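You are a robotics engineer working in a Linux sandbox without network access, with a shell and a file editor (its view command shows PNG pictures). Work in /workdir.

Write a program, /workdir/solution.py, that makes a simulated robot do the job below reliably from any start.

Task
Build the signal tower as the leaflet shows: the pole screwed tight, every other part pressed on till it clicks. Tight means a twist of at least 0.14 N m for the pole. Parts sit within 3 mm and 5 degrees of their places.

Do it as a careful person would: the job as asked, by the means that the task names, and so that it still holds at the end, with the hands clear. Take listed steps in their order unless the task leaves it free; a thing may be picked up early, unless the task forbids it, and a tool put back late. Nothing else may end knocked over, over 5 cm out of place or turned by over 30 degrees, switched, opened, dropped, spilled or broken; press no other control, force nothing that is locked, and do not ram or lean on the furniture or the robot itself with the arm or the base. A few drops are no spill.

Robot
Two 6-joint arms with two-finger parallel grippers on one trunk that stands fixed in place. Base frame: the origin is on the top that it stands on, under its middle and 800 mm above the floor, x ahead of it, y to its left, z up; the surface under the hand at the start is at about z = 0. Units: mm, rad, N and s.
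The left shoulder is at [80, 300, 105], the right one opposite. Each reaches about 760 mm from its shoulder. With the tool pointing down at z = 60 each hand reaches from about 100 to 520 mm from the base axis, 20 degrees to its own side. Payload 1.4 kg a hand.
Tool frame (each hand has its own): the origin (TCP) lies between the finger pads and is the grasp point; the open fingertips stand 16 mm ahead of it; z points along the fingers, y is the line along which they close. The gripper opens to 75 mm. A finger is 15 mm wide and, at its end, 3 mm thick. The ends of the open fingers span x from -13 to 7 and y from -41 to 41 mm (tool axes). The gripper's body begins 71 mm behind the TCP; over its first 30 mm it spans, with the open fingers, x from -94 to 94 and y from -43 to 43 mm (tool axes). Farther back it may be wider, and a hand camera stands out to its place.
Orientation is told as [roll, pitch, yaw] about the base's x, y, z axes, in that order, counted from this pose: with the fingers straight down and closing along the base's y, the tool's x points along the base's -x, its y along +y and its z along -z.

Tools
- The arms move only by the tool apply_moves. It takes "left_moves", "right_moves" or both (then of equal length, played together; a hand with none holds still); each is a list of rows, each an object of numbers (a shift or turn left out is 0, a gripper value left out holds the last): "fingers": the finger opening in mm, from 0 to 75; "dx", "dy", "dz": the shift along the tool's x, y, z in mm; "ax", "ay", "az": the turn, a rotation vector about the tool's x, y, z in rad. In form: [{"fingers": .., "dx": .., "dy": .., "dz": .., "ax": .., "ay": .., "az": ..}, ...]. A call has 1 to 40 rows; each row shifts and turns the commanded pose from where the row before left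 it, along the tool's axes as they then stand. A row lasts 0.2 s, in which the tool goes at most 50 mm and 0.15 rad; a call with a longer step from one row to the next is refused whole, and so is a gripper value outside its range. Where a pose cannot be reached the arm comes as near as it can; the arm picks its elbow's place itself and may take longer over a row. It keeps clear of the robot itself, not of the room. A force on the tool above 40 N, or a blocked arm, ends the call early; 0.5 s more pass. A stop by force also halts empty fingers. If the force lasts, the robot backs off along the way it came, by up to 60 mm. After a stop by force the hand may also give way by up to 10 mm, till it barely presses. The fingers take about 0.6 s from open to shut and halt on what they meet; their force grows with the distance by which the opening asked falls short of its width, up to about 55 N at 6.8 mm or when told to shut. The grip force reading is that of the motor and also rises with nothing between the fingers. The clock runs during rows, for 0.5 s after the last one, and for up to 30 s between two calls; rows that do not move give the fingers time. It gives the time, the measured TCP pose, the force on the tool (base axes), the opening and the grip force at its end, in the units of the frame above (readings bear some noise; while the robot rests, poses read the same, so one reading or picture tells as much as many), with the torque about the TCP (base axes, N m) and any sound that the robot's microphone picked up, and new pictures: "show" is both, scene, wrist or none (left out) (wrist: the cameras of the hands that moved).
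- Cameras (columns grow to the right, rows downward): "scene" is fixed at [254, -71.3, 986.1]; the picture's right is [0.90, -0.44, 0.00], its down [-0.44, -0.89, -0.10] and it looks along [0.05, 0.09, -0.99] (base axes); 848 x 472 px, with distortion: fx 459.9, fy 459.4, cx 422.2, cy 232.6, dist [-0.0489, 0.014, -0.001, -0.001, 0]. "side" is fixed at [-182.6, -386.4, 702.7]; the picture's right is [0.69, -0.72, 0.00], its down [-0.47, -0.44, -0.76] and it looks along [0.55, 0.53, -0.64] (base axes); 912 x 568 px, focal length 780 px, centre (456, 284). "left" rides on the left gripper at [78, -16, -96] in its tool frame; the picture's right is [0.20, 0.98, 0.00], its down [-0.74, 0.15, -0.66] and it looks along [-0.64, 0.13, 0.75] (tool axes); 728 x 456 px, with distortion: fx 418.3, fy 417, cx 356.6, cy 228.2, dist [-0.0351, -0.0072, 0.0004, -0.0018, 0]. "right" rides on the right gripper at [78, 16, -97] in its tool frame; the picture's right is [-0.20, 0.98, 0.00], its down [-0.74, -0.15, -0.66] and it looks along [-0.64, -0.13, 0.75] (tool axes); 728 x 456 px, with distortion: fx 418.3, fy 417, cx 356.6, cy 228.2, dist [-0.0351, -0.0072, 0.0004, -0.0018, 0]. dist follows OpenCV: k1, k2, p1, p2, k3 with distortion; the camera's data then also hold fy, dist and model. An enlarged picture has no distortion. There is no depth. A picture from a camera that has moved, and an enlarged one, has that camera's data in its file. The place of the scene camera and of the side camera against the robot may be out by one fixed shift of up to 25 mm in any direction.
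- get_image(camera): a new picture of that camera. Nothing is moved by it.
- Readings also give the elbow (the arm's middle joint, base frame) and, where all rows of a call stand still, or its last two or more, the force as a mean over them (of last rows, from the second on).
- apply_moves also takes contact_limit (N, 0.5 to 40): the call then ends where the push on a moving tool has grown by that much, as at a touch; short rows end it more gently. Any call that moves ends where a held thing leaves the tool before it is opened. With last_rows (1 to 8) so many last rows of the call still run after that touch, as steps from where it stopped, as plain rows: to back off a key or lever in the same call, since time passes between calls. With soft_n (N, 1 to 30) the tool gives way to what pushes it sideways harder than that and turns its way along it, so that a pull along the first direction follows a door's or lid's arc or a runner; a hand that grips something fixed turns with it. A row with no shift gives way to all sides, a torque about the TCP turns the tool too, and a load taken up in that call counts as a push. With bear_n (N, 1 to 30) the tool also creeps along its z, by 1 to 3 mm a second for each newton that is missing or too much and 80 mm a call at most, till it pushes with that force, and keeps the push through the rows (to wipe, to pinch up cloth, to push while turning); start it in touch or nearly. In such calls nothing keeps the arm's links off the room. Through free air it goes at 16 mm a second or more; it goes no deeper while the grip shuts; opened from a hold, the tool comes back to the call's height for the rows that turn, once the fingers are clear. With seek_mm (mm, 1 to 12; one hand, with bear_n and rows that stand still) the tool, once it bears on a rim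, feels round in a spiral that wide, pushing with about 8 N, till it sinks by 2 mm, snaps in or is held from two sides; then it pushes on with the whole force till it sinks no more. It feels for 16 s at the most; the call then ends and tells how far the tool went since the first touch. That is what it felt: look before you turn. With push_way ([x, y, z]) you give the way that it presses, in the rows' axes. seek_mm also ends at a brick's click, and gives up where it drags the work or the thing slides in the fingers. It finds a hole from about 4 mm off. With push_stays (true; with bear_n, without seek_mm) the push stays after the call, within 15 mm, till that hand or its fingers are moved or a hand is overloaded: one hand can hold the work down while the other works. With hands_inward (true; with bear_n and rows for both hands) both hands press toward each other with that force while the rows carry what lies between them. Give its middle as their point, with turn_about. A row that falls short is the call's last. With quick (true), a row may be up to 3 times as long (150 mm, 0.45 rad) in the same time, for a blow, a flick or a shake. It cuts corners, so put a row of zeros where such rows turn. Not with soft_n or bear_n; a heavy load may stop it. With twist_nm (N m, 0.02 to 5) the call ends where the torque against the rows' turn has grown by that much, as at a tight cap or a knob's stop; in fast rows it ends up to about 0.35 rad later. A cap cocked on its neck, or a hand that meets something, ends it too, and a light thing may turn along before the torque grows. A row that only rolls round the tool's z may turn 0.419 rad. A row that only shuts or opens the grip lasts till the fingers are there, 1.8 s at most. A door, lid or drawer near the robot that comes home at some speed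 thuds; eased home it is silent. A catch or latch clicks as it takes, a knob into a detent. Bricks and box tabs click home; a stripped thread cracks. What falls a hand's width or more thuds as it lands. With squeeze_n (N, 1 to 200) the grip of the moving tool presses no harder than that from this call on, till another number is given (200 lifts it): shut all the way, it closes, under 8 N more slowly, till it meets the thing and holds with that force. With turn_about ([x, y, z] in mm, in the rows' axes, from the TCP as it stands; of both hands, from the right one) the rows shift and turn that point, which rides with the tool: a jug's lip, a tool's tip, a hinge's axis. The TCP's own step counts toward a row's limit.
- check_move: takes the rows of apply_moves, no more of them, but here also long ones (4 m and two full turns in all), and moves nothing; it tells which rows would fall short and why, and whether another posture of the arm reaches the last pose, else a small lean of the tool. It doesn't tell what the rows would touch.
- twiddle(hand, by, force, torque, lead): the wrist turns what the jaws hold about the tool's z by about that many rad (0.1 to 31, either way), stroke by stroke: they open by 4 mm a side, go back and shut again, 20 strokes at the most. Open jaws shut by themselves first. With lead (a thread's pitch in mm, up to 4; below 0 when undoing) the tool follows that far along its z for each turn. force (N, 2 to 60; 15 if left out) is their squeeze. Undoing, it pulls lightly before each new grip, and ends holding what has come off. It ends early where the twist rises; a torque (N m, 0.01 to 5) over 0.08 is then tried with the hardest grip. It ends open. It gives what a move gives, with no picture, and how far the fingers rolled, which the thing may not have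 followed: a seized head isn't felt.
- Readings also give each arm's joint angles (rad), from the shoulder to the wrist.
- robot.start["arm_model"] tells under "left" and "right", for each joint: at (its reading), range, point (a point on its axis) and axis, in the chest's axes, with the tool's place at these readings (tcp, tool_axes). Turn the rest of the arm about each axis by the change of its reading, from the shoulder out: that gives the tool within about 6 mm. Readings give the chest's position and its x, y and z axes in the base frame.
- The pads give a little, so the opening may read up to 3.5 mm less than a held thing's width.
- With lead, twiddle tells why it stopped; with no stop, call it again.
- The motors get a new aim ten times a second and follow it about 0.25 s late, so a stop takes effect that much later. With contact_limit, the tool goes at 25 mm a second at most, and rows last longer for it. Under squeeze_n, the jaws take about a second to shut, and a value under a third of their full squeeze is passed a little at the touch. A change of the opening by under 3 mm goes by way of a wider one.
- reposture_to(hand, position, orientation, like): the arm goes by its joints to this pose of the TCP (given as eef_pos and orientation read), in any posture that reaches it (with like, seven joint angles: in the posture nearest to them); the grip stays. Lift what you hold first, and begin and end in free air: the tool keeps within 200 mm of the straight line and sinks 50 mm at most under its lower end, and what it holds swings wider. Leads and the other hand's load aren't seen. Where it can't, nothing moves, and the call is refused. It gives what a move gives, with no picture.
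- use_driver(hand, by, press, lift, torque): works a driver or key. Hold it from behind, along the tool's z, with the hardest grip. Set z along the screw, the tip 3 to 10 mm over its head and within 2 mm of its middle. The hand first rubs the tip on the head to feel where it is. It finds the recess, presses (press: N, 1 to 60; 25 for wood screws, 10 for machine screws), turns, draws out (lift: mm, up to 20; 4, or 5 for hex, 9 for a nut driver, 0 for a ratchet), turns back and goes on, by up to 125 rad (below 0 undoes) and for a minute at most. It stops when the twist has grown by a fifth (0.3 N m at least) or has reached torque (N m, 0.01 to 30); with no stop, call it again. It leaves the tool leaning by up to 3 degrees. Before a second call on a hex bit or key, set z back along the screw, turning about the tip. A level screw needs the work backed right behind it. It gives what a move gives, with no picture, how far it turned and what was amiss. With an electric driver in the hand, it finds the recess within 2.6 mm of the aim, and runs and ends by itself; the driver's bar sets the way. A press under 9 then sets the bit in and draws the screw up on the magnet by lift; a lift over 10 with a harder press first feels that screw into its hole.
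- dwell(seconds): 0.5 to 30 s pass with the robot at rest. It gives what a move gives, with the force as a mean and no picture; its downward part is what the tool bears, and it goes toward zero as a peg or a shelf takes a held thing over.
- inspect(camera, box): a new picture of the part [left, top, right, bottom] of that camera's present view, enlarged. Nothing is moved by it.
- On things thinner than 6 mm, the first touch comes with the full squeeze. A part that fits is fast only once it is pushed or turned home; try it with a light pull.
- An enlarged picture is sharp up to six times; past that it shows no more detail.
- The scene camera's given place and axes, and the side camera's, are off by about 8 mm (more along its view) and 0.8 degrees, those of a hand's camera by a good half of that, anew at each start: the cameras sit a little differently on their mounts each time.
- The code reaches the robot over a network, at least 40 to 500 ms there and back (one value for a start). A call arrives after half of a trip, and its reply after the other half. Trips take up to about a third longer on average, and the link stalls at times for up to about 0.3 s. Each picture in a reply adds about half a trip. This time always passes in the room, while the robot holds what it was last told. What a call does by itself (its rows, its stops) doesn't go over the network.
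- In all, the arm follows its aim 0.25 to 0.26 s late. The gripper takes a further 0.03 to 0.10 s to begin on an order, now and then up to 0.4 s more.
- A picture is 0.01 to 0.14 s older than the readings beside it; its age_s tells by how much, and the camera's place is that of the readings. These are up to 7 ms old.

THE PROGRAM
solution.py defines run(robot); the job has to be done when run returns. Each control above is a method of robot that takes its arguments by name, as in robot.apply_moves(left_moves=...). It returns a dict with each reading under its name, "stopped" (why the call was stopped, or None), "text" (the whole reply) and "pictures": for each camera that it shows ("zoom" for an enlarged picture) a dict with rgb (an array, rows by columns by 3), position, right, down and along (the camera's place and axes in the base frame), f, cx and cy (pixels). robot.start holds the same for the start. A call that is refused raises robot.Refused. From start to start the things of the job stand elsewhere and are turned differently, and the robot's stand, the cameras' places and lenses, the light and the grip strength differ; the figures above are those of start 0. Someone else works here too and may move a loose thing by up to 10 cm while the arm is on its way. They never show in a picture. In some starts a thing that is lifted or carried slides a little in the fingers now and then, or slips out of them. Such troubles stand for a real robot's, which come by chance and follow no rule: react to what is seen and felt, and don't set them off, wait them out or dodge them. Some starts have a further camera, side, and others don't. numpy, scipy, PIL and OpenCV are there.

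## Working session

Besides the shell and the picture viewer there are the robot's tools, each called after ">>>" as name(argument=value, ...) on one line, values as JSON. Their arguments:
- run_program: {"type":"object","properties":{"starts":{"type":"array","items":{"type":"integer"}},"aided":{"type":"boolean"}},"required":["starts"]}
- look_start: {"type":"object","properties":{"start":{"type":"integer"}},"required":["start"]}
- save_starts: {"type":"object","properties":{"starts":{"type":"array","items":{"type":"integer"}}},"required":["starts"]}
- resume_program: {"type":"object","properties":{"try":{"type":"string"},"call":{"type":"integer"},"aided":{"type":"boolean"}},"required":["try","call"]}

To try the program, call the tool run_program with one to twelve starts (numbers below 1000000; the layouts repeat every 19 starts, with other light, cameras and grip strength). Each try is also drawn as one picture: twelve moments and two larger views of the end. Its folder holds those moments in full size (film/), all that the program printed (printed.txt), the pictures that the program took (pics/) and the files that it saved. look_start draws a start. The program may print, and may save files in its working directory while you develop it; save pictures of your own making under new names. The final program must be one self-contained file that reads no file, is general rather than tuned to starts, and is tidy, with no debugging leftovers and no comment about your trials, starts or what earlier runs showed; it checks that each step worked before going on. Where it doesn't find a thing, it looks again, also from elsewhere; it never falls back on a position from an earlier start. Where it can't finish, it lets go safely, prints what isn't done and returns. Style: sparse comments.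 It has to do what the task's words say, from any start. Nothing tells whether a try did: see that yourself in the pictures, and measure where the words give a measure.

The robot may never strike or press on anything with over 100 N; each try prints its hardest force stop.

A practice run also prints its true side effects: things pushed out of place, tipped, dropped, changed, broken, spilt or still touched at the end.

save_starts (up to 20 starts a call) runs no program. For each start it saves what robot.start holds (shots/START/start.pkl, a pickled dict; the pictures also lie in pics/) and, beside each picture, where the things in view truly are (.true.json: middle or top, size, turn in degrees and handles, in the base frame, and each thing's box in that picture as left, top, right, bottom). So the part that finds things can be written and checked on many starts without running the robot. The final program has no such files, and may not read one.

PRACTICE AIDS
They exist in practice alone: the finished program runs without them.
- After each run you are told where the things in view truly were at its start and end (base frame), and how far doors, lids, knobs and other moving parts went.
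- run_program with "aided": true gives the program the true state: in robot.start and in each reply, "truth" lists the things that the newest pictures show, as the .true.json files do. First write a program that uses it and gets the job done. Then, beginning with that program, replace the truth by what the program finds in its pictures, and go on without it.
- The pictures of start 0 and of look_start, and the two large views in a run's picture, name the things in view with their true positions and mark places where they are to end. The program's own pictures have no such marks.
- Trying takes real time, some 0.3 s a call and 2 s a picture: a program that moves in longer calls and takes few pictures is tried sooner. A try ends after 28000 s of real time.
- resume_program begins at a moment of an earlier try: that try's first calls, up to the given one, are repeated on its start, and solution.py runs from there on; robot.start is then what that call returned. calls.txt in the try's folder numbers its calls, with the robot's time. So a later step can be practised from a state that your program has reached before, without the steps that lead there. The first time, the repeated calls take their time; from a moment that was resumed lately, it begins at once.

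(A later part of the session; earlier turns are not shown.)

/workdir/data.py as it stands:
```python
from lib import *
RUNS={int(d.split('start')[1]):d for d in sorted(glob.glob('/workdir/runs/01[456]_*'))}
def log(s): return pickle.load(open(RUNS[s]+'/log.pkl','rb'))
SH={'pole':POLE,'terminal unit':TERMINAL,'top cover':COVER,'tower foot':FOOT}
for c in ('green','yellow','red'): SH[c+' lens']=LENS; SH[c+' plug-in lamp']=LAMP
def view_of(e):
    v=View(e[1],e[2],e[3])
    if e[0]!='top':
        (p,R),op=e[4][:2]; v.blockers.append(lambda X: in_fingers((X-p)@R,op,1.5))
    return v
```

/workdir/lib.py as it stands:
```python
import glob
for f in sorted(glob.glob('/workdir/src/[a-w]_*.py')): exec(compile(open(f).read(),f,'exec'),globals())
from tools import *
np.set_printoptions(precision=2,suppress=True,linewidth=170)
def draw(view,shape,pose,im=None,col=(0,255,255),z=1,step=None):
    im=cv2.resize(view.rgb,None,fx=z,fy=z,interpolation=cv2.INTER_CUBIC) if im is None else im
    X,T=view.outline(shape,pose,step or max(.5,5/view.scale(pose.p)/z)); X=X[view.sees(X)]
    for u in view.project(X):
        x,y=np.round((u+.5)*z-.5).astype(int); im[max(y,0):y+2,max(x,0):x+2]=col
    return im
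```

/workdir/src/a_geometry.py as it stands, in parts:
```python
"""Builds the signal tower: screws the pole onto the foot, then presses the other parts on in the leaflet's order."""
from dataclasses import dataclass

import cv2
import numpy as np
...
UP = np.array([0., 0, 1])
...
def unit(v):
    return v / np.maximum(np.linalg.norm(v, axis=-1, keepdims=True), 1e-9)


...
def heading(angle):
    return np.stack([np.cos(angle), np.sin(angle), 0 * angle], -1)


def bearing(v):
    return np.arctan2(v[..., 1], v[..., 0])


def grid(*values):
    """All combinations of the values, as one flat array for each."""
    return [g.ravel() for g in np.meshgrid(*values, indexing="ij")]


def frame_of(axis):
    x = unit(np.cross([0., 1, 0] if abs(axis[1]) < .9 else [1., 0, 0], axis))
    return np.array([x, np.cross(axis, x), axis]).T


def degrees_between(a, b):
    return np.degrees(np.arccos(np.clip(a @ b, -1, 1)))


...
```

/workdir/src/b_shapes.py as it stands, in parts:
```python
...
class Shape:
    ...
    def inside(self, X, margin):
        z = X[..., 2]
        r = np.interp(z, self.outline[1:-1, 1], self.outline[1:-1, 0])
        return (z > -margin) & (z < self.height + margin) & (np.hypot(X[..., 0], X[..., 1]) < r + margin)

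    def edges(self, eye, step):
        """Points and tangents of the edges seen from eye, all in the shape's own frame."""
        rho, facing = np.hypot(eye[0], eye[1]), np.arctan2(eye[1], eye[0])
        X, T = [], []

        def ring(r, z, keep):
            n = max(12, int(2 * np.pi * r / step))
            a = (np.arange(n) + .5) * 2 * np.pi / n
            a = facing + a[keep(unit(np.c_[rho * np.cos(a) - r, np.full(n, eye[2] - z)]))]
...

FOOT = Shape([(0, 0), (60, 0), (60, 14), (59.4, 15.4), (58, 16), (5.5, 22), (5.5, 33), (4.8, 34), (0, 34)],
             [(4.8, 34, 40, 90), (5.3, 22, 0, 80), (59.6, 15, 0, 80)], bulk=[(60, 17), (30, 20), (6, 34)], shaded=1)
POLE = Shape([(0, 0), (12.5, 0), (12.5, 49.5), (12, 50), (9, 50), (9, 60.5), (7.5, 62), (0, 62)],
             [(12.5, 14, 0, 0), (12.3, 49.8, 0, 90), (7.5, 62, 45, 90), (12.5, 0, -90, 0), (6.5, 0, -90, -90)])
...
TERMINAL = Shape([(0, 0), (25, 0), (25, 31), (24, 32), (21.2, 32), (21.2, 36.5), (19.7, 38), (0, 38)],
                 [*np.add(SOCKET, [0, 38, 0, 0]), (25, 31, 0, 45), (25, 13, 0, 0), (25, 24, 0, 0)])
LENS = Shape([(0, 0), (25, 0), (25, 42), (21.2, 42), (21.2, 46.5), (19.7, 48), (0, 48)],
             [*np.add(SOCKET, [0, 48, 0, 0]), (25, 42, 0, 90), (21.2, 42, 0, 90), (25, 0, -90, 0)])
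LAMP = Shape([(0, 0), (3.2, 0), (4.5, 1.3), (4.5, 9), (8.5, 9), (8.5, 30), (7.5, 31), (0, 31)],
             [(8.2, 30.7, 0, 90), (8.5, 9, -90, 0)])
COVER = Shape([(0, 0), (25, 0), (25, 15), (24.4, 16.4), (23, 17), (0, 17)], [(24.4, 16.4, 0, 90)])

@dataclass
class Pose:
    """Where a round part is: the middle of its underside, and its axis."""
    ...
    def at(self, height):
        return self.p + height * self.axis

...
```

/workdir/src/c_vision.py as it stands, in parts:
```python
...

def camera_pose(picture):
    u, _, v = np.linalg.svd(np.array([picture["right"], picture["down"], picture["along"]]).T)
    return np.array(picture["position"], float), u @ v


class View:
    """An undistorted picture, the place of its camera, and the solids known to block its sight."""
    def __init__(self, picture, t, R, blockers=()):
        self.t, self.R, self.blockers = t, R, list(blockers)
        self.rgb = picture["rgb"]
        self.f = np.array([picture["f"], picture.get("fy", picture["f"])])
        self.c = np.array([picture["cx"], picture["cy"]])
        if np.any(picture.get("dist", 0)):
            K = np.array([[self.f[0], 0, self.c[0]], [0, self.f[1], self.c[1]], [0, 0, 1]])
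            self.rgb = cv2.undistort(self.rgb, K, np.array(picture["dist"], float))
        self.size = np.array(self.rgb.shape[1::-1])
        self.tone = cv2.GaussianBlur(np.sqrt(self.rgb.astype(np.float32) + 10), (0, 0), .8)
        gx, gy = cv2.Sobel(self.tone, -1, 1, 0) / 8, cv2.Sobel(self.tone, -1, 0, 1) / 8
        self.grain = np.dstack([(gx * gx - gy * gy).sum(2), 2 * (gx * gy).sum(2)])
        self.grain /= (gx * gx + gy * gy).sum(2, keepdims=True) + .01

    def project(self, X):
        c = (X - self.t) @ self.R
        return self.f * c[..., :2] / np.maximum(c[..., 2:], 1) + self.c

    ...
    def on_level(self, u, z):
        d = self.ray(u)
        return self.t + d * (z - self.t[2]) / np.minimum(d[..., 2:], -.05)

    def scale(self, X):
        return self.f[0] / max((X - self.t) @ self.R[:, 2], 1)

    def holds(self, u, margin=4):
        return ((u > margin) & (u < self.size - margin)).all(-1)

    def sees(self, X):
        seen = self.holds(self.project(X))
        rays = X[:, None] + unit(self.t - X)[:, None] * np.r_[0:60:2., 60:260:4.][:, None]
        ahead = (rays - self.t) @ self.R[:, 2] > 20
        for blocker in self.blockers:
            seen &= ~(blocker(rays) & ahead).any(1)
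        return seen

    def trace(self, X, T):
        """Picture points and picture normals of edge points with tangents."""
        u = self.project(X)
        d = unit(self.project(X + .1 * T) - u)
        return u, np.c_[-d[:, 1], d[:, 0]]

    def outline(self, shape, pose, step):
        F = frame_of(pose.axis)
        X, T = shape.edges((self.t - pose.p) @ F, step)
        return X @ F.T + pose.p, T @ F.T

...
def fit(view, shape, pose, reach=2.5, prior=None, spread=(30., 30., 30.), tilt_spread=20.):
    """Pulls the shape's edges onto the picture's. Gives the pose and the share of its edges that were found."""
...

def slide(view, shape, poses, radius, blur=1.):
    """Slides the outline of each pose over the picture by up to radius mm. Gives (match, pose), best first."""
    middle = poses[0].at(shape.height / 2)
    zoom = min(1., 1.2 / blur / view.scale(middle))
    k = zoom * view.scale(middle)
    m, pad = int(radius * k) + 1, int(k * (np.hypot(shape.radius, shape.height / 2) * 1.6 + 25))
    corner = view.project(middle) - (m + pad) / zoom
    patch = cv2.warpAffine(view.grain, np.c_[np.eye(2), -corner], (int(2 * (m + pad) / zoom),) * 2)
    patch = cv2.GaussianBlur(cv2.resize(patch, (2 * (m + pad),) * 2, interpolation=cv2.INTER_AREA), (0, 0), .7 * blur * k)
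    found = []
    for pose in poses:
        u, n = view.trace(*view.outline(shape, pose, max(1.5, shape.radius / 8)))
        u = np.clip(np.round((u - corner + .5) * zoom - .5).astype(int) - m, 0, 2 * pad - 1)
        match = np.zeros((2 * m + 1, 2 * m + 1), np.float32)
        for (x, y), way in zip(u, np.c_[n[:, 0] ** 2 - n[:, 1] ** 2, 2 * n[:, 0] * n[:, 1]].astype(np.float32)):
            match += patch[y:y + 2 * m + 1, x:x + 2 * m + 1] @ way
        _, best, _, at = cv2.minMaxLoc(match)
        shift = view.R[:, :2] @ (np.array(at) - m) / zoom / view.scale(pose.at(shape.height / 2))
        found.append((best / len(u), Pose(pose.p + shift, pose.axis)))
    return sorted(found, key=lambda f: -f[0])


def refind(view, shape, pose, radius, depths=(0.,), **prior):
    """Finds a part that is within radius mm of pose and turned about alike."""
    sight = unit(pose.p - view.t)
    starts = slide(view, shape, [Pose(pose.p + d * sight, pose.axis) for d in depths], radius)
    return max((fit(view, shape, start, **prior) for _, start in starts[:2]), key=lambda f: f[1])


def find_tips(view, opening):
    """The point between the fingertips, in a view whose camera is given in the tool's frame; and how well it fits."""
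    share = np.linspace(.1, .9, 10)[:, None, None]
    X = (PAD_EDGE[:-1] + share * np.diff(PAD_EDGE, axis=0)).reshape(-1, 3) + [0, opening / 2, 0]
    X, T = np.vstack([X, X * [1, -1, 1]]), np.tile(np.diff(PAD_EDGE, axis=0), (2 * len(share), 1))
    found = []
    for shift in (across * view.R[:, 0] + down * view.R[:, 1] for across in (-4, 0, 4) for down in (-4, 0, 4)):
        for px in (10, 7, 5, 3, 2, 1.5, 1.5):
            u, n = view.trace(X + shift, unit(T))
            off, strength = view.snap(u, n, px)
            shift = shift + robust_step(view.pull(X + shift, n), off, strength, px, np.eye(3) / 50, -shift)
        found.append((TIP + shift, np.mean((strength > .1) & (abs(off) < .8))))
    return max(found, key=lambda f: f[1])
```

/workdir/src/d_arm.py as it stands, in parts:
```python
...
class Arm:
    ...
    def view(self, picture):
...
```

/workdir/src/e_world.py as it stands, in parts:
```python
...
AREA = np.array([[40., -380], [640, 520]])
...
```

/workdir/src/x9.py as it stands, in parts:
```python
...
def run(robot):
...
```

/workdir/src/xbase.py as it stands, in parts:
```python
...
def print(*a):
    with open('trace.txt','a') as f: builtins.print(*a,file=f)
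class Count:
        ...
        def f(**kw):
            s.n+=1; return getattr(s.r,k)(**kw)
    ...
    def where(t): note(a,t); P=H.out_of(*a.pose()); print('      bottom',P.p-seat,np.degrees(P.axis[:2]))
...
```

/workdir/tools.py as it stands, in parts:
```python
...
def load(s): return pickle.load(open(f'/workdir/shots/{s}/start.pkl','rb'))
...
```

View /workdir/v/a.png

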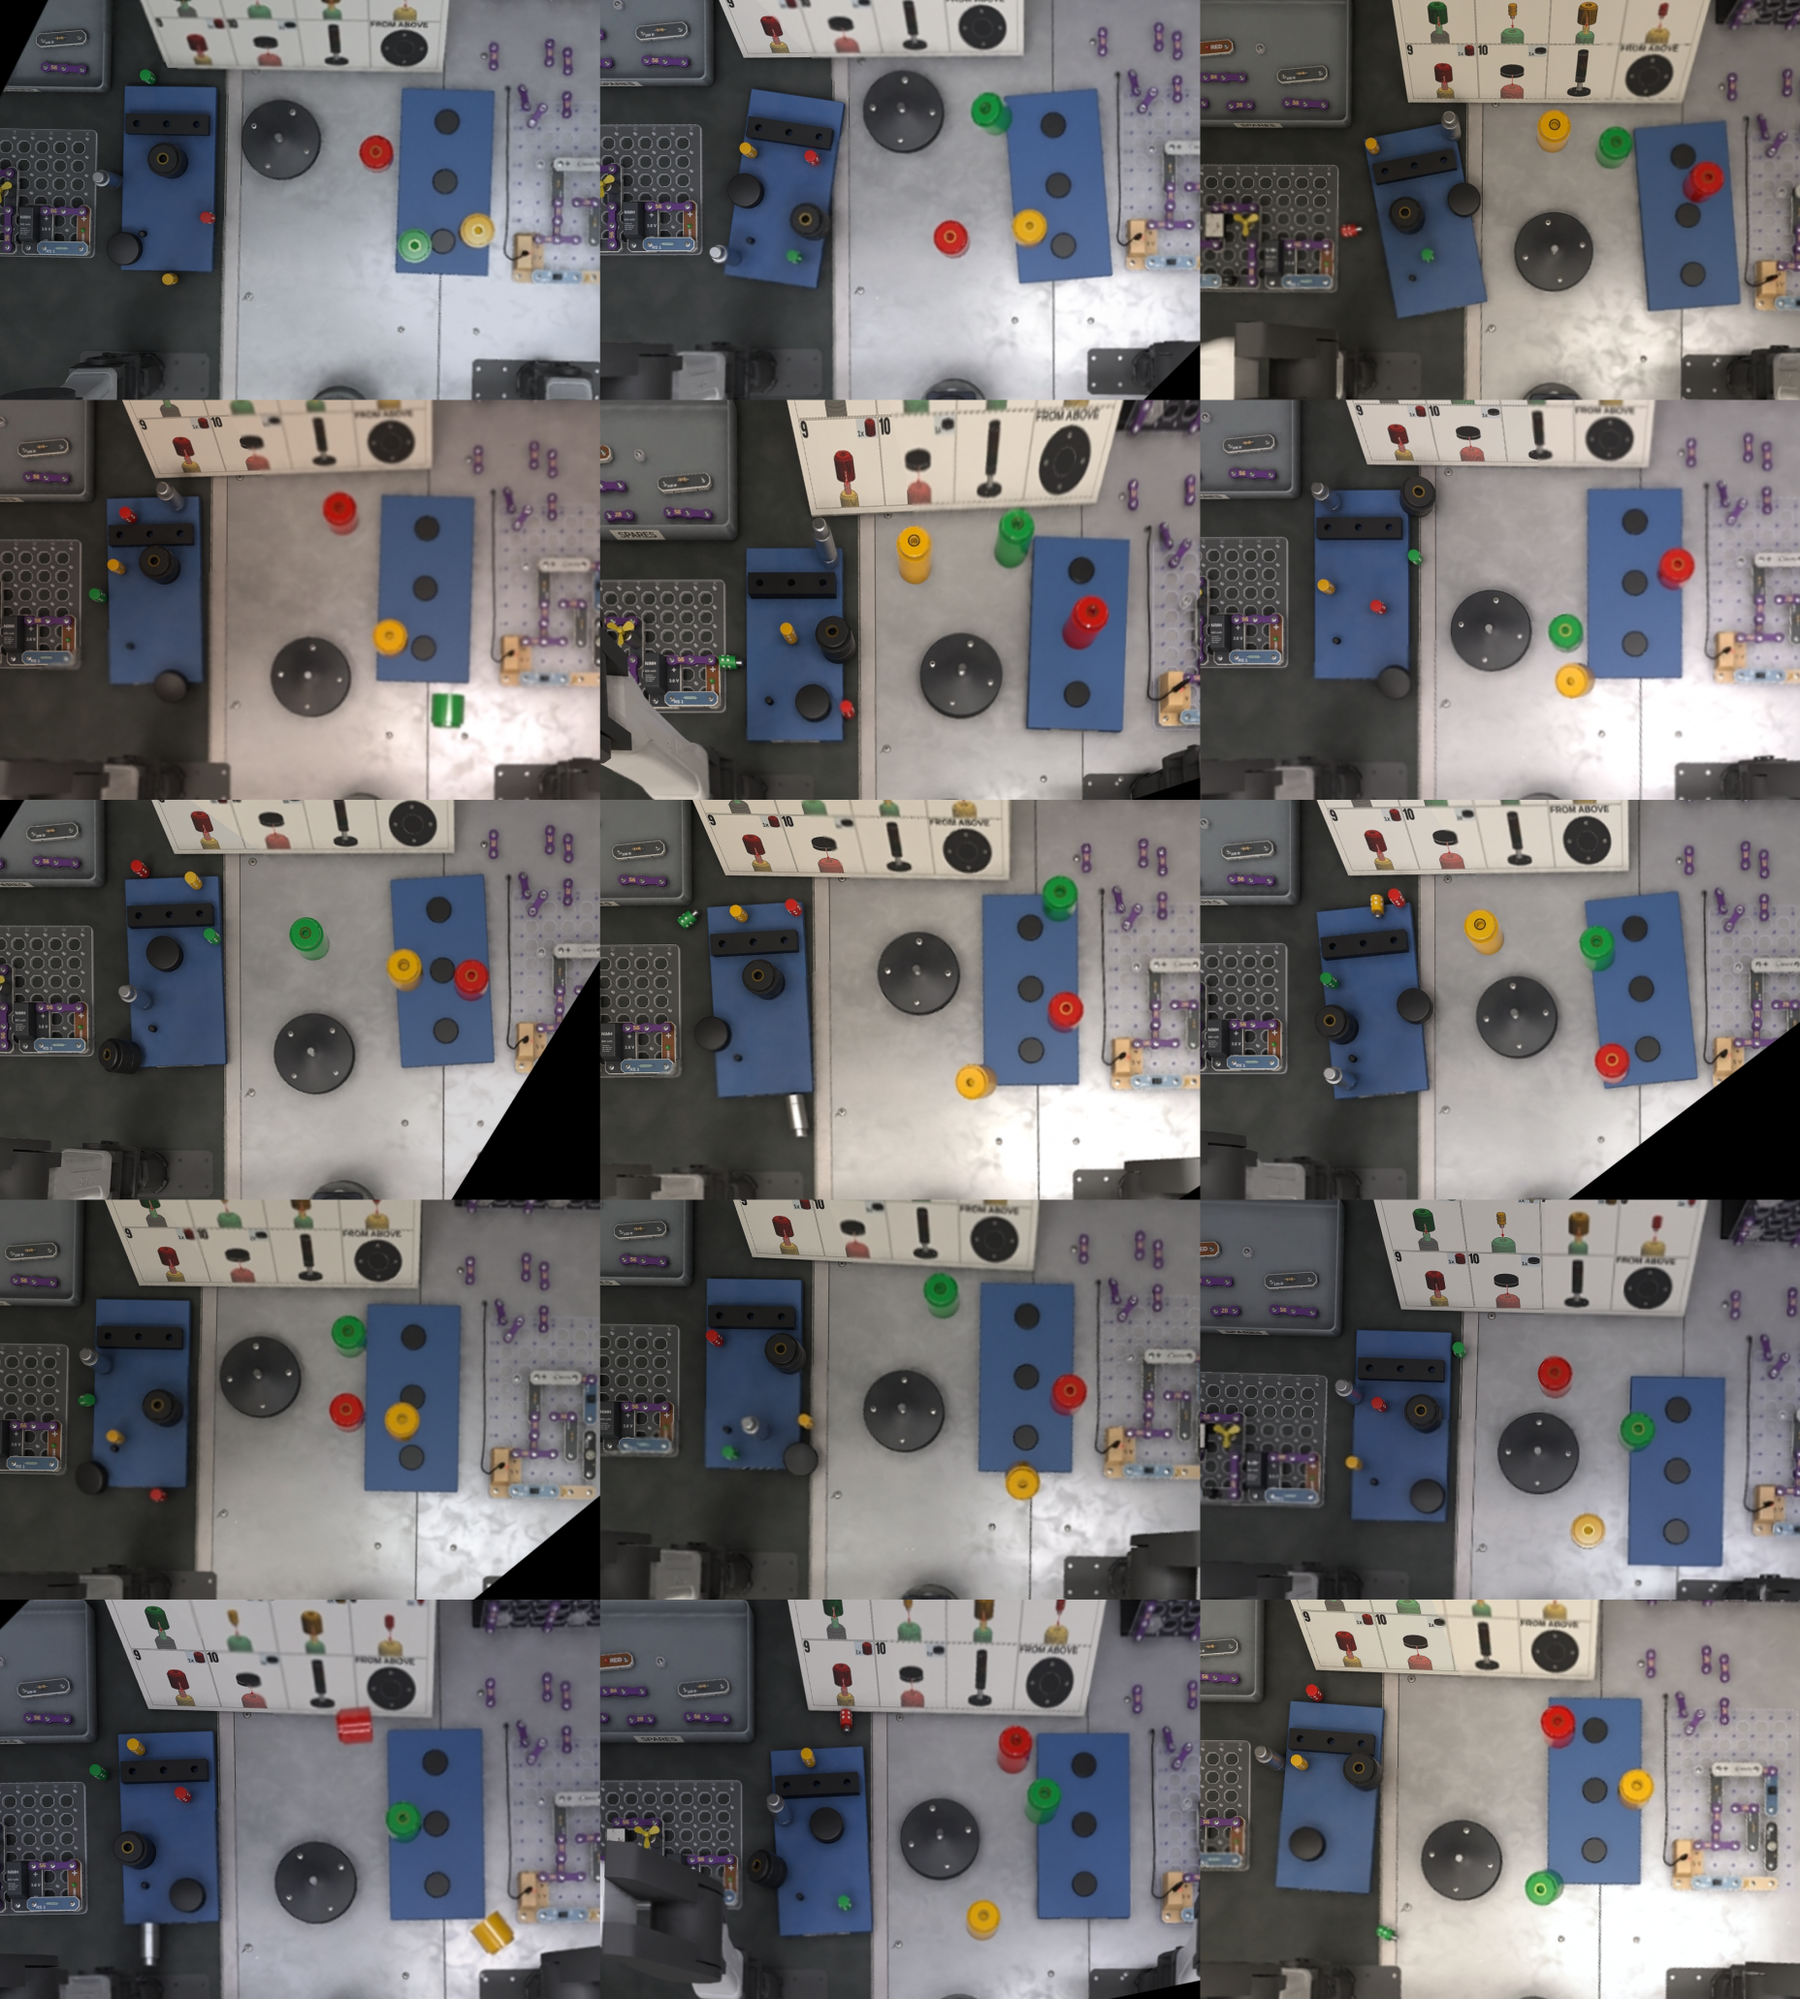

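```bash
cd /workdir && python3 - <<'E'
s=open('src/b_shapes.py').read()
a=s.index('@dataclass\nclass Pose')
s=s[:a]+'''@dataclass(frozen=True)
class Part:
    """A piece of the tower, and the height of its underside there."""
    name: str
    shape: Shape
    colour: str
    seat: float


BASE = Part("foot", FOOT, "black", 0)
STACK = [Part("pole", POLE, "metal", 23), Part("terminal unit", TERMINAL, "black", 73),
         Part("green lamp", LAMP, "green", 102), Part("green lens", LENS, "green", 105),
         Part("yellow lamp", LAMP, "yellow", 144), Part("yellow lens", LENS, "yellow", 147),
         Part("red lamp", LAMP, "red", 186), Part("red lens", LENS, "red", 189), Part("top cover", COVER, "black", 231)]


'''+s[a:]
open('src/b_shapes.py','w').write(s)

s=open('src/c_vision.py').read()
s=s.replace('''    def project(self, X):''','''    def tint(self, colour):
        """How surely each pixel has a colour, from 0 to 1."""
        if colour not in self.tints:
            hue, saturation, value = cv2.split(cv2.cvtColor(self.rgb.astype(np.float32), cv2.COLOR_RGB2HSV))
            chroma = saturation * value / (value + 40)
            if colour in HUES:
                middle, width = HUES[colour]
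                tint = ramp(chroma, .14, .3) * ramp(abs((hue - middle + 180) % 360 - 180), width + 8, width)
            elif colour == "black":
                tint = ramp(chroma, .3, .18) * ramp(value, 150, 110)
            else:
                tint = np.maximum(ramp(chroma, .3, .18), self.tint("blue"))
            self.tints[colour] = tint
        return self.tints[colour]

    def project(self, X):''')
s=s.replace("        self.size = np.array","        self.tints = {}\n        self.size = np.array")
s=s.replace('''def camera_pose(picture):''','''HUES = {"red": (358, 12), "yellow": (43, 8), "green": (135, 22), "blue": (217, 12)}


def ramp(x, zero, one):
    return np.clip((x - zero) / (one - zero), 0, 1)


def sample(image, u):
    return cv2.remap(image, np.float32(u).reshape(-1, 1, 2), None, cv2.INTER_LINEAR)[:, 0]


def doubled(n):
    """Directions with twice their angle, so that opposite ones count alike."""
    return np.float32(np.c_[n[:, 0] ** 2 - n[:, 1] ** 2, 2 * n[:, 0] * n[:, 1]])


def camera_pose(picture):''')
s=s.replace("zip(u, np.c_[n[:, 0] ** 2 - n[:, 1] ** 2, 2 * n[:, 0] * n[:, 1]].astype(np.float32))","zip(u, doubled(n))")
a=s.index('def find_tips')
s=s[:a]+'''def likeness(view, part, pose):
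    """How well the picture shows that part in that pose: above LIKELY if it does."""
    shape, k = part.shape, view.scale(pose.p)
    X, T = view.outline(shape, pose, max(.7, 3 / k))
    seen = view.sees(X)
    if seen.sum() < max(12, .3 * len(X)):
        return 0.
    u, n = view.trace(X, T)
    edges = np.mean([(sample(view.grain, u + s * n) * doubled(n)).sum(1) for s in (-.5, .5)], 0)[seen].mean()
    middle = view.project(pose.at(shape.height / 2))
    inner = np.vstack([middle + share * (u[seen] - middle) for share in (.45, .65, .85)])
    score = edges - .6 * (1 - sample(view.tint(part.colour), inner).mean())
    hull = cv2.convexHull(np.float32(u), returnPoints=False)[:, 0]
    if part.colour in HUES:
        outer = (u + 4 * k * unit(u - middle))[hull[seen[hull]]]
        score -= .5 * sample(view.tint(part.colour), np.vstack([outer, [[-9, -9]]])).mean()
    return float(score)


def resting(shape, spot, thorough):
    """Ways in which a part can stand, lie or lean with its middle over a spot."""
    def tipped(tilt, count):
        return np.sin(tilt) * heading(np.arange(count) * 2 * np.pi / count) + np.cos(tilt) * UP

    axes = [UP, -UP, *tipped(np.pi / 2, 24 if thorough else 14)]
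    axes += [*tipped(.25, 6), *tipped(.5, 10), *tipped(.85, 14)] if thorough else []
    return [Pose(spot + (abs(a[2]) * shape.height / 2 + np.hypot(*a[:2]) * shape.radius) * UP - shape.height / 2 * a, a)
            for a in axes]


def search(view, part, spots, radius, thorough=False, count=8):
    """Looks for a part around spots on the table. Gives (likeness, pose), best first."""
    shape, starts, found = part.shape, [], []
    for spot in spots:
        poses = resting(shape, spot, thorough)[:1 if shape is FOOT else None]
        starts += slide(view, shape, poses, radius, 1. if thorough else 1.6, level=True)[:6 if thorough else 2]
    for _, start in sorted(starts, key=lambda s: -s[0])[:count]:
        pose, _ = fit(view, shape, start, spread=(10, 10, 6), tilt_spread=1. if shape is FOOT else 15.)
        found.append((likeness(view, part, pose), pose))
    return sorted(found, key=lambda f: -f[0])


def spots_for(view, part):
    """Where on the table a search in the whole picture begins, and how far it reaches from there."""
    if part.colour in HUES:
        _, _, stats, middles = cv2.connectedComponentsWithStats(np.uint8(view.tint(part.colour) > .5))
        spots = view.on_level(middles[1:], 6 + part.shape.height / 2)
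        areas = stats[1:, cv2.CC_STAT_AREA] / np.array([view.scale(spot) for spot in spots]) ** 2
        spots, radius = spots[areas > .7 * part.shape.radius ** 2], part.shape.radius + 6
    else:
        spots, radius = np.transpose(grid(*(np.arange(low + 45, high, 90) for low, high in AREA.T), [0])), 46
    spots[:, 2] = 0 if part is BASE else 6
    return spots[view.holds(view.project(spots), -20)], radius


'''+s[a:]
s=s.replace("def slide(view, shape, poses, radius, blur=1.):","def slide(view, shape, poses, radius, blur=1., level=False):")
s=s.replace('''        shift = view.R[:, :2] @ (np.array(at) - m) / zoom / view.scale(pose.at(shape.height / 2))
''','''        middle = pose.at(shape.height / 2)
        shift = view.R[:, :2] @ (np.array(at) - m) / zoom / view.scale(middle)
        if level:
            shift = view.on_level(view.project(middle + shift), middle[2]) - middle
''')
open('src/c_vision.py','w').write(s)
E
cat >> data.py <<'E'
def tname(p): return {'foot':'tower foot'}.get(p.name,p.name.replace(' lamp',' plug-in lamp'))
def tops(): return {s:(View(*o[:3]),o[3]) for s,o in pickle.load(open('/workdir/tops.pkl','rb')).items()}
E
cat > an22.py <<'E'
from data import *
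import time,sys
from multiprocessing import Pool
TP=tops()
def one(s):
    v,T=TP[s]; t=time.process_time(); F=search(v,BASE,*spots_for(v,BASE)); sh=np.array(T['tower foot']['centre'])-F[0][1].at(17); line=f'{s:2d} shift {sh[:2].round()}'
    for p in [BASE]+STACK:
        F=search(v,p,*spots_for(v,p),count=14); c=np.array(T[tname(p)]['centre']); d=[np.linalg.norm((P.at(p.shape.height/2)+sh-c)[:2]) for _,P in F]
        good=[f[0] for f,x in zip(F,d) if x<20]; bad=[f[0] for f,x,in zip(F,d) if x>=20 and f[1].p[0]+sh[0]<560]
        line+=f' |{100*max(good,default=-.99):3.0f}{"!" if max(bad,default=-1)>max(good,default=-1) else " "}{100*max(bad,default=-.99):3.0f}'
    return line+f' {time.process_time()-t:.1f}s'
print([p.name for p in [BASE]+STACK])
with Pool(2) as P:
    for l in P.imap(one,sorted(TP)): print(l)
E
export OMP_NUM_THREADS=1 OPENBLAS_NUM_THREADS=1; time python3 an22.py
```

```text
['foot', 'pole', 'terminal unit', 'green lamp', 'green lens', 'yellow lamp', 'yellow lens', 'red lamp', 'red lens', 'top cover']
 0 shift [-7. -1.] | 89  20 |-99! 45 | 81  54 | 75  27 | 70 -99 | 91  28 | 81 -99 | 76  36 | 89 -21 | 86  76 37.3s
 1 shift [16. 17.] | 90  27 | 68  54 |-99! 78 | 78  -2 | 82 -99 | 62  41 | 85  25 | 55  26 | 58 -23 | 74  31 40.5s
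 2 shift [-22.   9.] | 89  26 | 69  44 | 69! 69 | 48  35 | 64 -99 | 90  66 | 88 -10 | 85  29 | 92 -15 | 92  75 37.0s
 3 shift [-12.   6.] | 82  22 | 67  47 | 84  72 | 51  12 | 77 -99 | 89  52 | 84   3 | 35  21 | 83 -10 | 89  81 41.9s
 4 shift [ 19. -12.] | 91  23 |-99! 43 | 69! 83 | 60  -7 | 79 -99 | 92  46 | 81   5 | 86  24 | 57 -15 | 98  70 42.2s
 5 shift [ 1. 25.] | 89  19 | 71  60 | 79  59 | 65  44 | 60 -99 | 86  33 | 89 -99 | 85  24 | 90 -18 | 75  70 40.0s
 6 shift [15.  2.] | 91  16 | 69  48 | 69! 71 | -9!  3 | 84 -99 | 91  26 | 91   3 | 78  29 | 91 -13 | 98  74 41.5s
 7 shift [-1. -8.] | 87  23 | 65  43 | 56  53 | 65  -3 | 85 -99 | 89  52 | 85 -99 | 83  22 | 83 -28 | 70  62 38.9s
 8 shift [-16.  -1.] | 87  10 | 68  45 | 56! 67 | 76  -5 | 79 -99 | 93  44 | 89  -1 | 83  35 | 84 -22 | 97  68 41.9s
 9 shift [-7. 13.] | 88  26 |-99! 50 | 75! 83 | 45  -0 | 82 -99 | 58! 66 | 62  18 | 78  31 | 63 -19 | 99  72 41.9s
10 shift [  8. -17.] | 89  24 |-99! 48 | 77  65 | 43  26 | 80 -99 | 93  33 | 80   0 | 88  17 | 85 -13 | 87  75 42.7s
11 shift [  6. -12.] | 91  19 | 64  44 | 67  65 | 68  19 | 83 -99 | 57  25 | 91  11 | 81  26 | 88 -16 | 92  56 41.9s
12 shift [17. 12.] | 90  28 | 69  26 | 78  56 | 69  26 | 77 -99 | 87  39 | 92   8 | 69  29 | 89 -14 | 74  73 34.8s
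13 shift [-14. -21.] | 84  28 | 52  45 | 74  28 | 49  11 | 86 -99 | 75  32 | 83  -5 | 87  30 | 85 -21 |-99! 76 34.8s
14 shift [19.  1.] | 92  21 | 71  46 | 82! 96 | 72   9 | 79 -99 | 84  34 | 84   1 | 88  25 | 82 -31 | 95  75 42.2s
15 shift [ 17. -14.] | 83  15 |-99! 43 | 75! 95 | 71  26 | 74 -99 | 86  59 | 88  20 | 73  34 | 95 -17 | 97  78 43.2s
16 shift [12. -7.] | 84  26 |-99! 55 | 68! 97 | 76  25 | 77 -99 | 91  21 | 64 -35 | 86  19 | 46 -20 | 96  71 43.2s
17 shift [15. 18.] | 88  24 | 72  49 | 69! 70 | 49  17 | 76 -99 | 87  43 | 86 -23 | 57  24 | 84 -23 | 95  52 44.0s
18 shift [  7. -17.] | 87  30 | 73  45 | 59! 75 | 18  -3 | 67 -99 | 94  24 | 86   4 | 86  35 | 86 -17 | 98  66 39.5s
real	7m26.641s
user	12m49.663s
sys	0m4.222s
```

```bash
cd /workdir && export OMP_NUM_THREADS=1 OPENBLAS_NUM_THREADS=1; cat > pr.py <<'E'
from data import *
import cProfile,pstats
v,T=tops()[4]
def go():
    for p in [BASE]+STACK: search(v,p,*spots_for(v,p),count=14)
cProfile.run('go()','/tmp/p'); pstats.Stats('/tmp/p').sort_stats('cumtime').print_stats(18)
E
python3 pr.py | cut -c1-140 | tail -24
```

```text
   Ordered by: cumulative time
   List reduced from 193 to 18 due to restriction <18>

   ncalls  tottime  percall  cumtime  percall filename:lineno(function)
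        1    0.000    0.000   43.596   43.596 {built-in method builtins.exec}
        1    0.000    0.000   43.596   43.596 <string>:1(<module>)
        1    0.001    0.001   43.596   43.596 /workdir/pr.py:4(go)
       10    0.015    0.001   43.468    4.347 /workdir/src/c_vision.py:205(search)
      308   14.220    0.046   34.741    0.113 /workdir/src/c_vision.py:143(slide)
     4958    0.273    0.000   21.137    0.004 /workdir/src/c_vision.py:90(outline)
     4958    3.028    0.001   18.807    0.004 /workdir/src/b_shapes.py:26(edges)
    42290    2.596    0.000   11.441    0.000 /workdir/src/b_shapes.py:31(ring)
      108    0.179    0.002    7.828    0.072 /workdir/src/c_vision.py:123(fit)
   113929    1.361    0.000    3.522    0.000 /workdir/src/a_geometry.py:30(heading)
    59268    0.848    0.000    2.484    0.000 /workdir/src/a_geometry.py:14(unit)
     5930    0.126    0.000    2.436    0.000 /workdir/src/a_geometry.py:43(frame_of)
    18838    0.512    0.000    1.351    0.000 /workdir/src/b_shapes.py:42(<lambda>)
```

```bash
cd /workdir && export OMP_NUM_THREADS=1 OPENBLAS_NUM_THREADS=1; python3 - <<'E'
s=open('src/a_geometry.py').read()
s=s.replace("from dataclasses import dataclass\n","from dataclasses import dataclass\nfrom functools import lru_cache\n")
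a=s.index('def frame_of'); b=s.index('def degrees_between')
s=s[:a]+'''def frame_of(axis):
    x, y, z = axis
    sign = 1. if z >= 0 else -1.
    a = -1 / (sign + z)
    return np.array([[1 + sign * x * x * a, x * y * a, x], [sign * x * y * a, sign + y * y * a, y], [-sign * x, -y, z]])


'''+s[b:]
s=s.replace("np.linalg.norm(v, axis=-1, keepdims=True)","np.sqrt((v * v).sum(-1, keepdims=True))")
open('src/a_geometry.py','w').write(s)

s=open('src/b_shapes.py').read()
a=s.index('    def edges'); b=s.index('FOOT = Shape')
s=s[:a]+'''    @lru_cache(maxsize=None)
    def samples(self, step):
        """Points on the rings, with the normals of the faces that meet there; and points on the walls."""
        corners = [(*p, a, b, False) for p, a, b in zip(self.outline[1:-1], self.normals[:-1], self.normals[1:])
                   if a[0] * b[1] > a[1] * b[0]]
        drawn = [(r, z, *heading(np.radians(slopes))[:, :2], True) for r, z, *slopes in self.circles]
        rings = []
        for r, z, a, b, always in corners + drawn:
            out = heading(np.linspace(0, 2 * np.pi, max(12, int(2 * np.pi * r / step)), endpoint=False))
            rings.append((r * out + z * UP, np.cross(UP, out), a[0] * out + a[1] * UP, b[0] * out + b[1] * UP,
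                          np.full(len(out), always)))
        walls = [(*(p + (i + .5) / count * (q - p)), *n) for p, q, n in zip(self.outline, self.outline[1:], self.normals)
                 if n[0] > .3 for count in [int(np.linalg.norm(q - p) / step + .3)] for i in range(count)]
        return [np.concatenate(column) for column in zip(*rings)], np.reshape(walls, (-1, 4))

    def edges(self, eye, step):
        """Points and tangents of the edges seen from eye, all in the shape's own frame."""
        (X, T, A, B, always), walls = self.samples(1.25 ** round(np.log(step) / np.log(1.25)))
        sight = unit(eye - X)
        a, b = (sight * A).sum(1), (sight * B).sum(1)
        shown = np.where(always, np.minimum(a, b) > .05, a * b < 0)
        r, z, nr, nz = np.tile(walls.T, 2)[..., None]
        c = (r - nz * (eye[2] - z) / nr)[:, 0] / max(np.hypot(eye[0], eye[1]), 1e-6)
        out = heading(bearing(eye) + np.arccos(np.clip(c, -1, 1)) * np.repeat([-1, 1], len(walls)))
        X, T = np.vstack([X[shown], (r * out + z * UP)[abs(c) < 1]]), np.vstack([T[shown], (nr * UP - nz * out)[abs(c) < 1]])
        depths = 1.5 * ((2 * self.radius + self.height) / 1.5) ** (np.arange(13)[:, None] / 13)
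        seen = ~self.inside(X[:, None] + unit(eye - X)[:, None] * depths, -.25).any(1) & (X[:, 2] > self.shaded)
        return X[seen], T[seen]


'''+s[b:]
open('src/b_shapes.py','w').write(s)

s=open('src/c_vision.py').read()
s=s.replace('''        seen = self.holds(self.project(X))
''','''        seen = self.holds(self.project(X))
        if not self.blockers:
            return seen
''')
a=s.index('def slide'); b=s.index('def refind')
s=s[:a]+'''def slide(view, shape, poses, radius, blur=1., level=False, peaks=1):
    """Slides the outline of each pose over the picture by up to radius mm. Gives (match, pose), best first."""
    middle = poses[0].at(shape.height / 2)
    zoom = min(1., 1.2 / blur / view.scale(middle))
    k = zoom * view.scale(middle)
    m, pad = int(radius * k) + 1, int(k * (np.hypot(shape.radius, shape.height / 2) * 1.5 + 20))
    corner = view.project(middle) - (m + pad) / zoom
    patch = cv2.warpAffine(view.grain, np.c_[np.eye(2), -corner], (int(2 * (m + pad) / zoom),) * 2)
    patch = cv2.GaussianBlur(cv2.resize(patch, (2 * (m + pad),) * 2, interpolation=cv2.INTER_AREA), (0, 0), .7 * blur * k)
    found = []
    for pose in poses:
        u, n = view.trace(*view.outline(shape, pose, 1.5 * blur))
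        u = np.clip(np.round((u - corner + .5) * zoom - .5).astype(int) - m, 0, 2 * pad - 1)
        (left, top), (right, bottom) = u.min(0), u.max(0) + 1
        stencil = np.zeros((bottom - top, right - left, 2), np.float32)
        np.add.at(stencil, (u[:, 1] - top, u[:, 0] - left), doubled(n) / len(u))
        match = cv2.matchTemplate(patch[top:bottom + 2 * m, left:right + 2 * m], stencil, cv2.TM_CCORR)
        middle = pose.at(shape.height / 2)
        for _ in range(peaks):
            _, best, _, at = cv2.minMaxLoc(match)
            cv2.circle(match, at, int(k * shape.radius), -1, -1)
            shift = view.R[:, :2] @ (np.array(at) - m) / zoom / view.scale(middle)
            if level:
                shift = view.on_level(view.project(middle + shift), middle[2]) - middle
            found.append((best, Pose(pose.p + shift, pose.axis)))
    return sorted(found, key=lambda f: -f[0])


'''+s[b:]
a=s.index('def resting'); b=s.index('def find_tips')
s=s[:a]+'''def resting(shape, spot, tilts):
    """Poses with the part's middle over a spot, tipped by these angles in all directions."""
    poses = []
    for tilt in np.radians(tilts):
        count = max(1, round(np.sin(tilt) * (14 + shape.height / 4)))
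        middle = spot + (abs(np.cos(tilt)) * shape.height / 2 + np.sin(tilt) * shape.radius) * UP
        axes = np.sin(tilt) * heading(np.arange(count) * 2 * np.pi / count) + np.cos(tilt) * UP
        poses += [Pose(middle - shape.height / 2 * axis, axis) for axis in axes]
    return poses


def search(view, part, spots, radius, tilts, count=8):
    """Looks for a part within radius of spots on the table. Gives (likeness, pose), best first."""
    shape, starts, chosen = part.shape, [], []
    for spot in spots:
        starts += slide(view, shape, resting(shape, spot, tilts), radius, 1., level=True, peaks=1 + (radius > 50))[:12]
    for _, start in sorted(starts, key=lambda s: -s[0] - .08 * s[1].axis[2]):
        near = [c for c in chosen if np.linalg.norm(c.at(shape.height / 2) - start.at(shape.height / 2)) < 15]
        if len(chosen) < count and len(near) < (3 if len(spots) > 1 else count):
            chosen += [start] * all(degrees_between(c.axis, start.axis) > 20 for c in near)
    poses = [fit(view, shape, start, spread=(10, 10, 6), tilt_spread=1. if part is BASE else 15.)[0] for start in chosen]
    return sorted(((likeness(view, part, pose) - .1 * (pose.tilt > 120), pose) for pose in poses), key=lambda f: -f[0])


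def search_all(view, part, thorough=False):
    """Looks for a part on all of the table that a picture shows."""
    shape = part.shape
    if part.colour in HUES:
        _, _, stats, middles = cv2.connectedComponentsWithStats(np.uint8(view.tint(part.colour) > .5))
        spots = view.on_level(middles[1:], 6 + shape.height / 2)
        areas = stats[1:, cv2.CC_STAT_AREA] / np.array([view.scale(spot) for spot in spots]) ** 2
        spots, radius = spots[(areas > .7 * shape.radius ** 2) & (areas < 16 * shape.radius ** 2)], shape.radius + 2
    else:
        spots, radius = np.transpose(grid(*(np.arange(low + 75, high, 150) for low, high in AREA.T), [0])), 77
    spots[:, 2] = 0 if part is BASE else 6
    tilts = (0,) if part is BASE else (0, 30, 90, 180) if thorough else (0, 20) if part.colour == "black" else (0, 90)
    return search(view, part, spots[view.holds(view.project(spots), -60)], radius, tilts, 6 if part.colour in HUES else 12)


'''+s[b:]
open('src/c_vision.py','w').write(s)
E
sed -i 's/search(v,p,\*spots_for(v,p),count=14)/search_all(v,p)/; s/search(v,BASE,\*spots_for(v,BASE))/search_all(v,BASE)/' pr.py an22.py; python3 pr.py | cut -c1-120 | tail -21|head -14; time python3 an22.py
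```

```text
   ncalls  tottime  percall  cumtime  percall filename:lineno(function)
        1    0.000    0.000   17.477   17.477 {built-in method builtins.exec}
        1    0.000    0.000   17.477   17.477 <string>:1(<module>)
        1    0.000    0.000   17.477   17.477 /workdir/pr.py:4(go)
       10    0.006    0.001   17.477    1.748 /workdir/src/c_vision.py:223(search_all)
       10    0.056    0.006   17.357    1.736 /workdir/src/c_vision.py:210(search)
      120    0.408    0.003   14.377    0.120 /workdir/src/c_vision.py:145(slide)
     1736   10.028    0.006   10.028    0.006 {matchTemplate}
     2576    0.133    0.000    2.821    0.001 /workdir/src/c_vision.py:92(outline)
     2576    1.114    0.000    2.611    0.001 /workdir/src/b_shapes.py:41(edges)
       84    0.100    0.001    2.470    0.029 /workdir/src/c_vision.py:125(fit)
      756    0.261    0.000    0.604    0.001 /workdir/src/c_vision.py:97(snap)
     2576    0.057    0.000    0.525    0.000 /workdir/src/c_vision.py:86(trace)
     2576    0.296    0.000    0.437    0.000 /workdir/src/b_shapes.py:21(inside)
['foot', 'pole', 'terminal unit', 'green lamp', 'green lens', 'yellow lamp', 'yellow lens', 'red lamp', 'red lens', 'top cover']
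 0 shift [-7. -1.] | 89  30 | 60  46 | 69  65 | 75  16 | 70 -99 | 91  37 | 80 -99 | 75  35 | 81 -16 | 87  76 16.9s
 1 shift [16. 17.] | 89  25 | 70  50 | 61  53 | 77  -3 | 82 -99 | 62  21 | 85  -5 | 53  15 | 58 -19 | 75  60 18.4s
 2 shift [-22.  10.] | 89  25 | 68  45 | 65! 67 | 44 -99 | 70 -99 | 90  66 | 88  -4 | 83  23 | 77 -27 | 92  75 19.3s
 3 shift [-12.   6.] | 83  29 | 67  52 | 64  58 | 40 -99 | 75 -99 | 89  72 | 84  -1 | 23! 25 | 81 -13 | 90  76 20.4s
 4 shift [ 19. -12.] | 90  25 |-99! 44 | 64! 73 | 59 -20 | 79 -99 | 91  23 | 78  11 | 86 -13 | 62 -10 | 98  71 20.7s
 5 shift [ 1. 25.] | 89  26 | 70  55 | 65  52 | 66  44 | 60 -99 | 85  26 | 89 -99 | 85  21 | 78 -15 | 75  71 20.0s
 6 shift [15.  2.] | 91  23 | 70  48 | 68! 68 |  6 -99 | 71 -99 | 90  21 | 88   5 | 74  29 | 81  23 | 97  75 22.6s
 7 shift [-1. -8.] | 87  25 | 66  44 | 55  47 | 58 -99 | 74 -99 | 88  29 | 84 -99 | 82   5 | 82 -44 | 69  64 20.9s
 8 shift [-16.  -1.] | 86  38 | 69  45 | 62! 65 | 77 -16 | 79 -99 | 92   9 | 86  -1 | 84  18 | 80 -20 | 94  58 20.7s
 9 shift [-8. 13.] | 87  24 | 52  48 | 66! 68 | 44  -0 | 79 -99 | 59  28 | 63   4 | 72  12 | 63 -22 | 97  73 20.7s
10 shift [  8. -17.] | 89  27 |-99! 44 | 72  56 | 37 -99 | 77 -99 | 93  25 | 77  -9 | 89  15 | 76 -15 | 88  71 20.4s
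11 shift [  6. -12.] | 92  16 | 63  46 | 61  59 | 70 -99 | 78 -99 | 57  19 | 91  -7 | 81  12 | 74 -16 | 93  69 20.9s
12 shift [17. 12.] | 90  29 | 68  51 | 64  51 | 67 -99 | 76 -99 | 87  20 | 88   1 | 70  27 | 78 -13 | 74  71 22.0s
13 shift [-15. -22.] | 87  40 | 52  44 | 71  60 | 47 -99 | 81 -99 | 76  26 | 82   0 | 86   4 | 81 -16 | 70! 77 21.2s
14 shift [19.  1.] | 91  30 | 72  48 | 65! 71 | 71   6 | 66 -99 | 82  47 | 84  -5 | 88  18 | 82 -23 | 93  80 21.1s
15 shift [ 17. -14.] | 83  17 |-99! 56 | 63! 70 | 69 -12 | 74 -99 | 86  73 | 90   1 | 74  36 | 68 -17 | 96  80 21.8s
16 shift [12. -7.] | 83  26 |-99! 57 | 67! 68 | 75 -99 | 69 -99 | 91  23 | 68  10 | 87  14 | 56 -16 | 96  71 21.5s
17 shift [15. 18.] | 88  26 | 71  47 | 51! 68 | 44 -99 | 76 -99 | 87   8 | 84 -20 | 53  18 | 80 -28 | 96  57 22.8s
18 shift [  7. -17.] | 87  31 | 67  46 | 55! 74 | 24 -99 | 58 -99 | 93  35 | 84   4 | 87 -99 | 79 -13 | 98  64 20.5s
real	3m54.502s
user	6m33.544s
sys	0m2.868s
```

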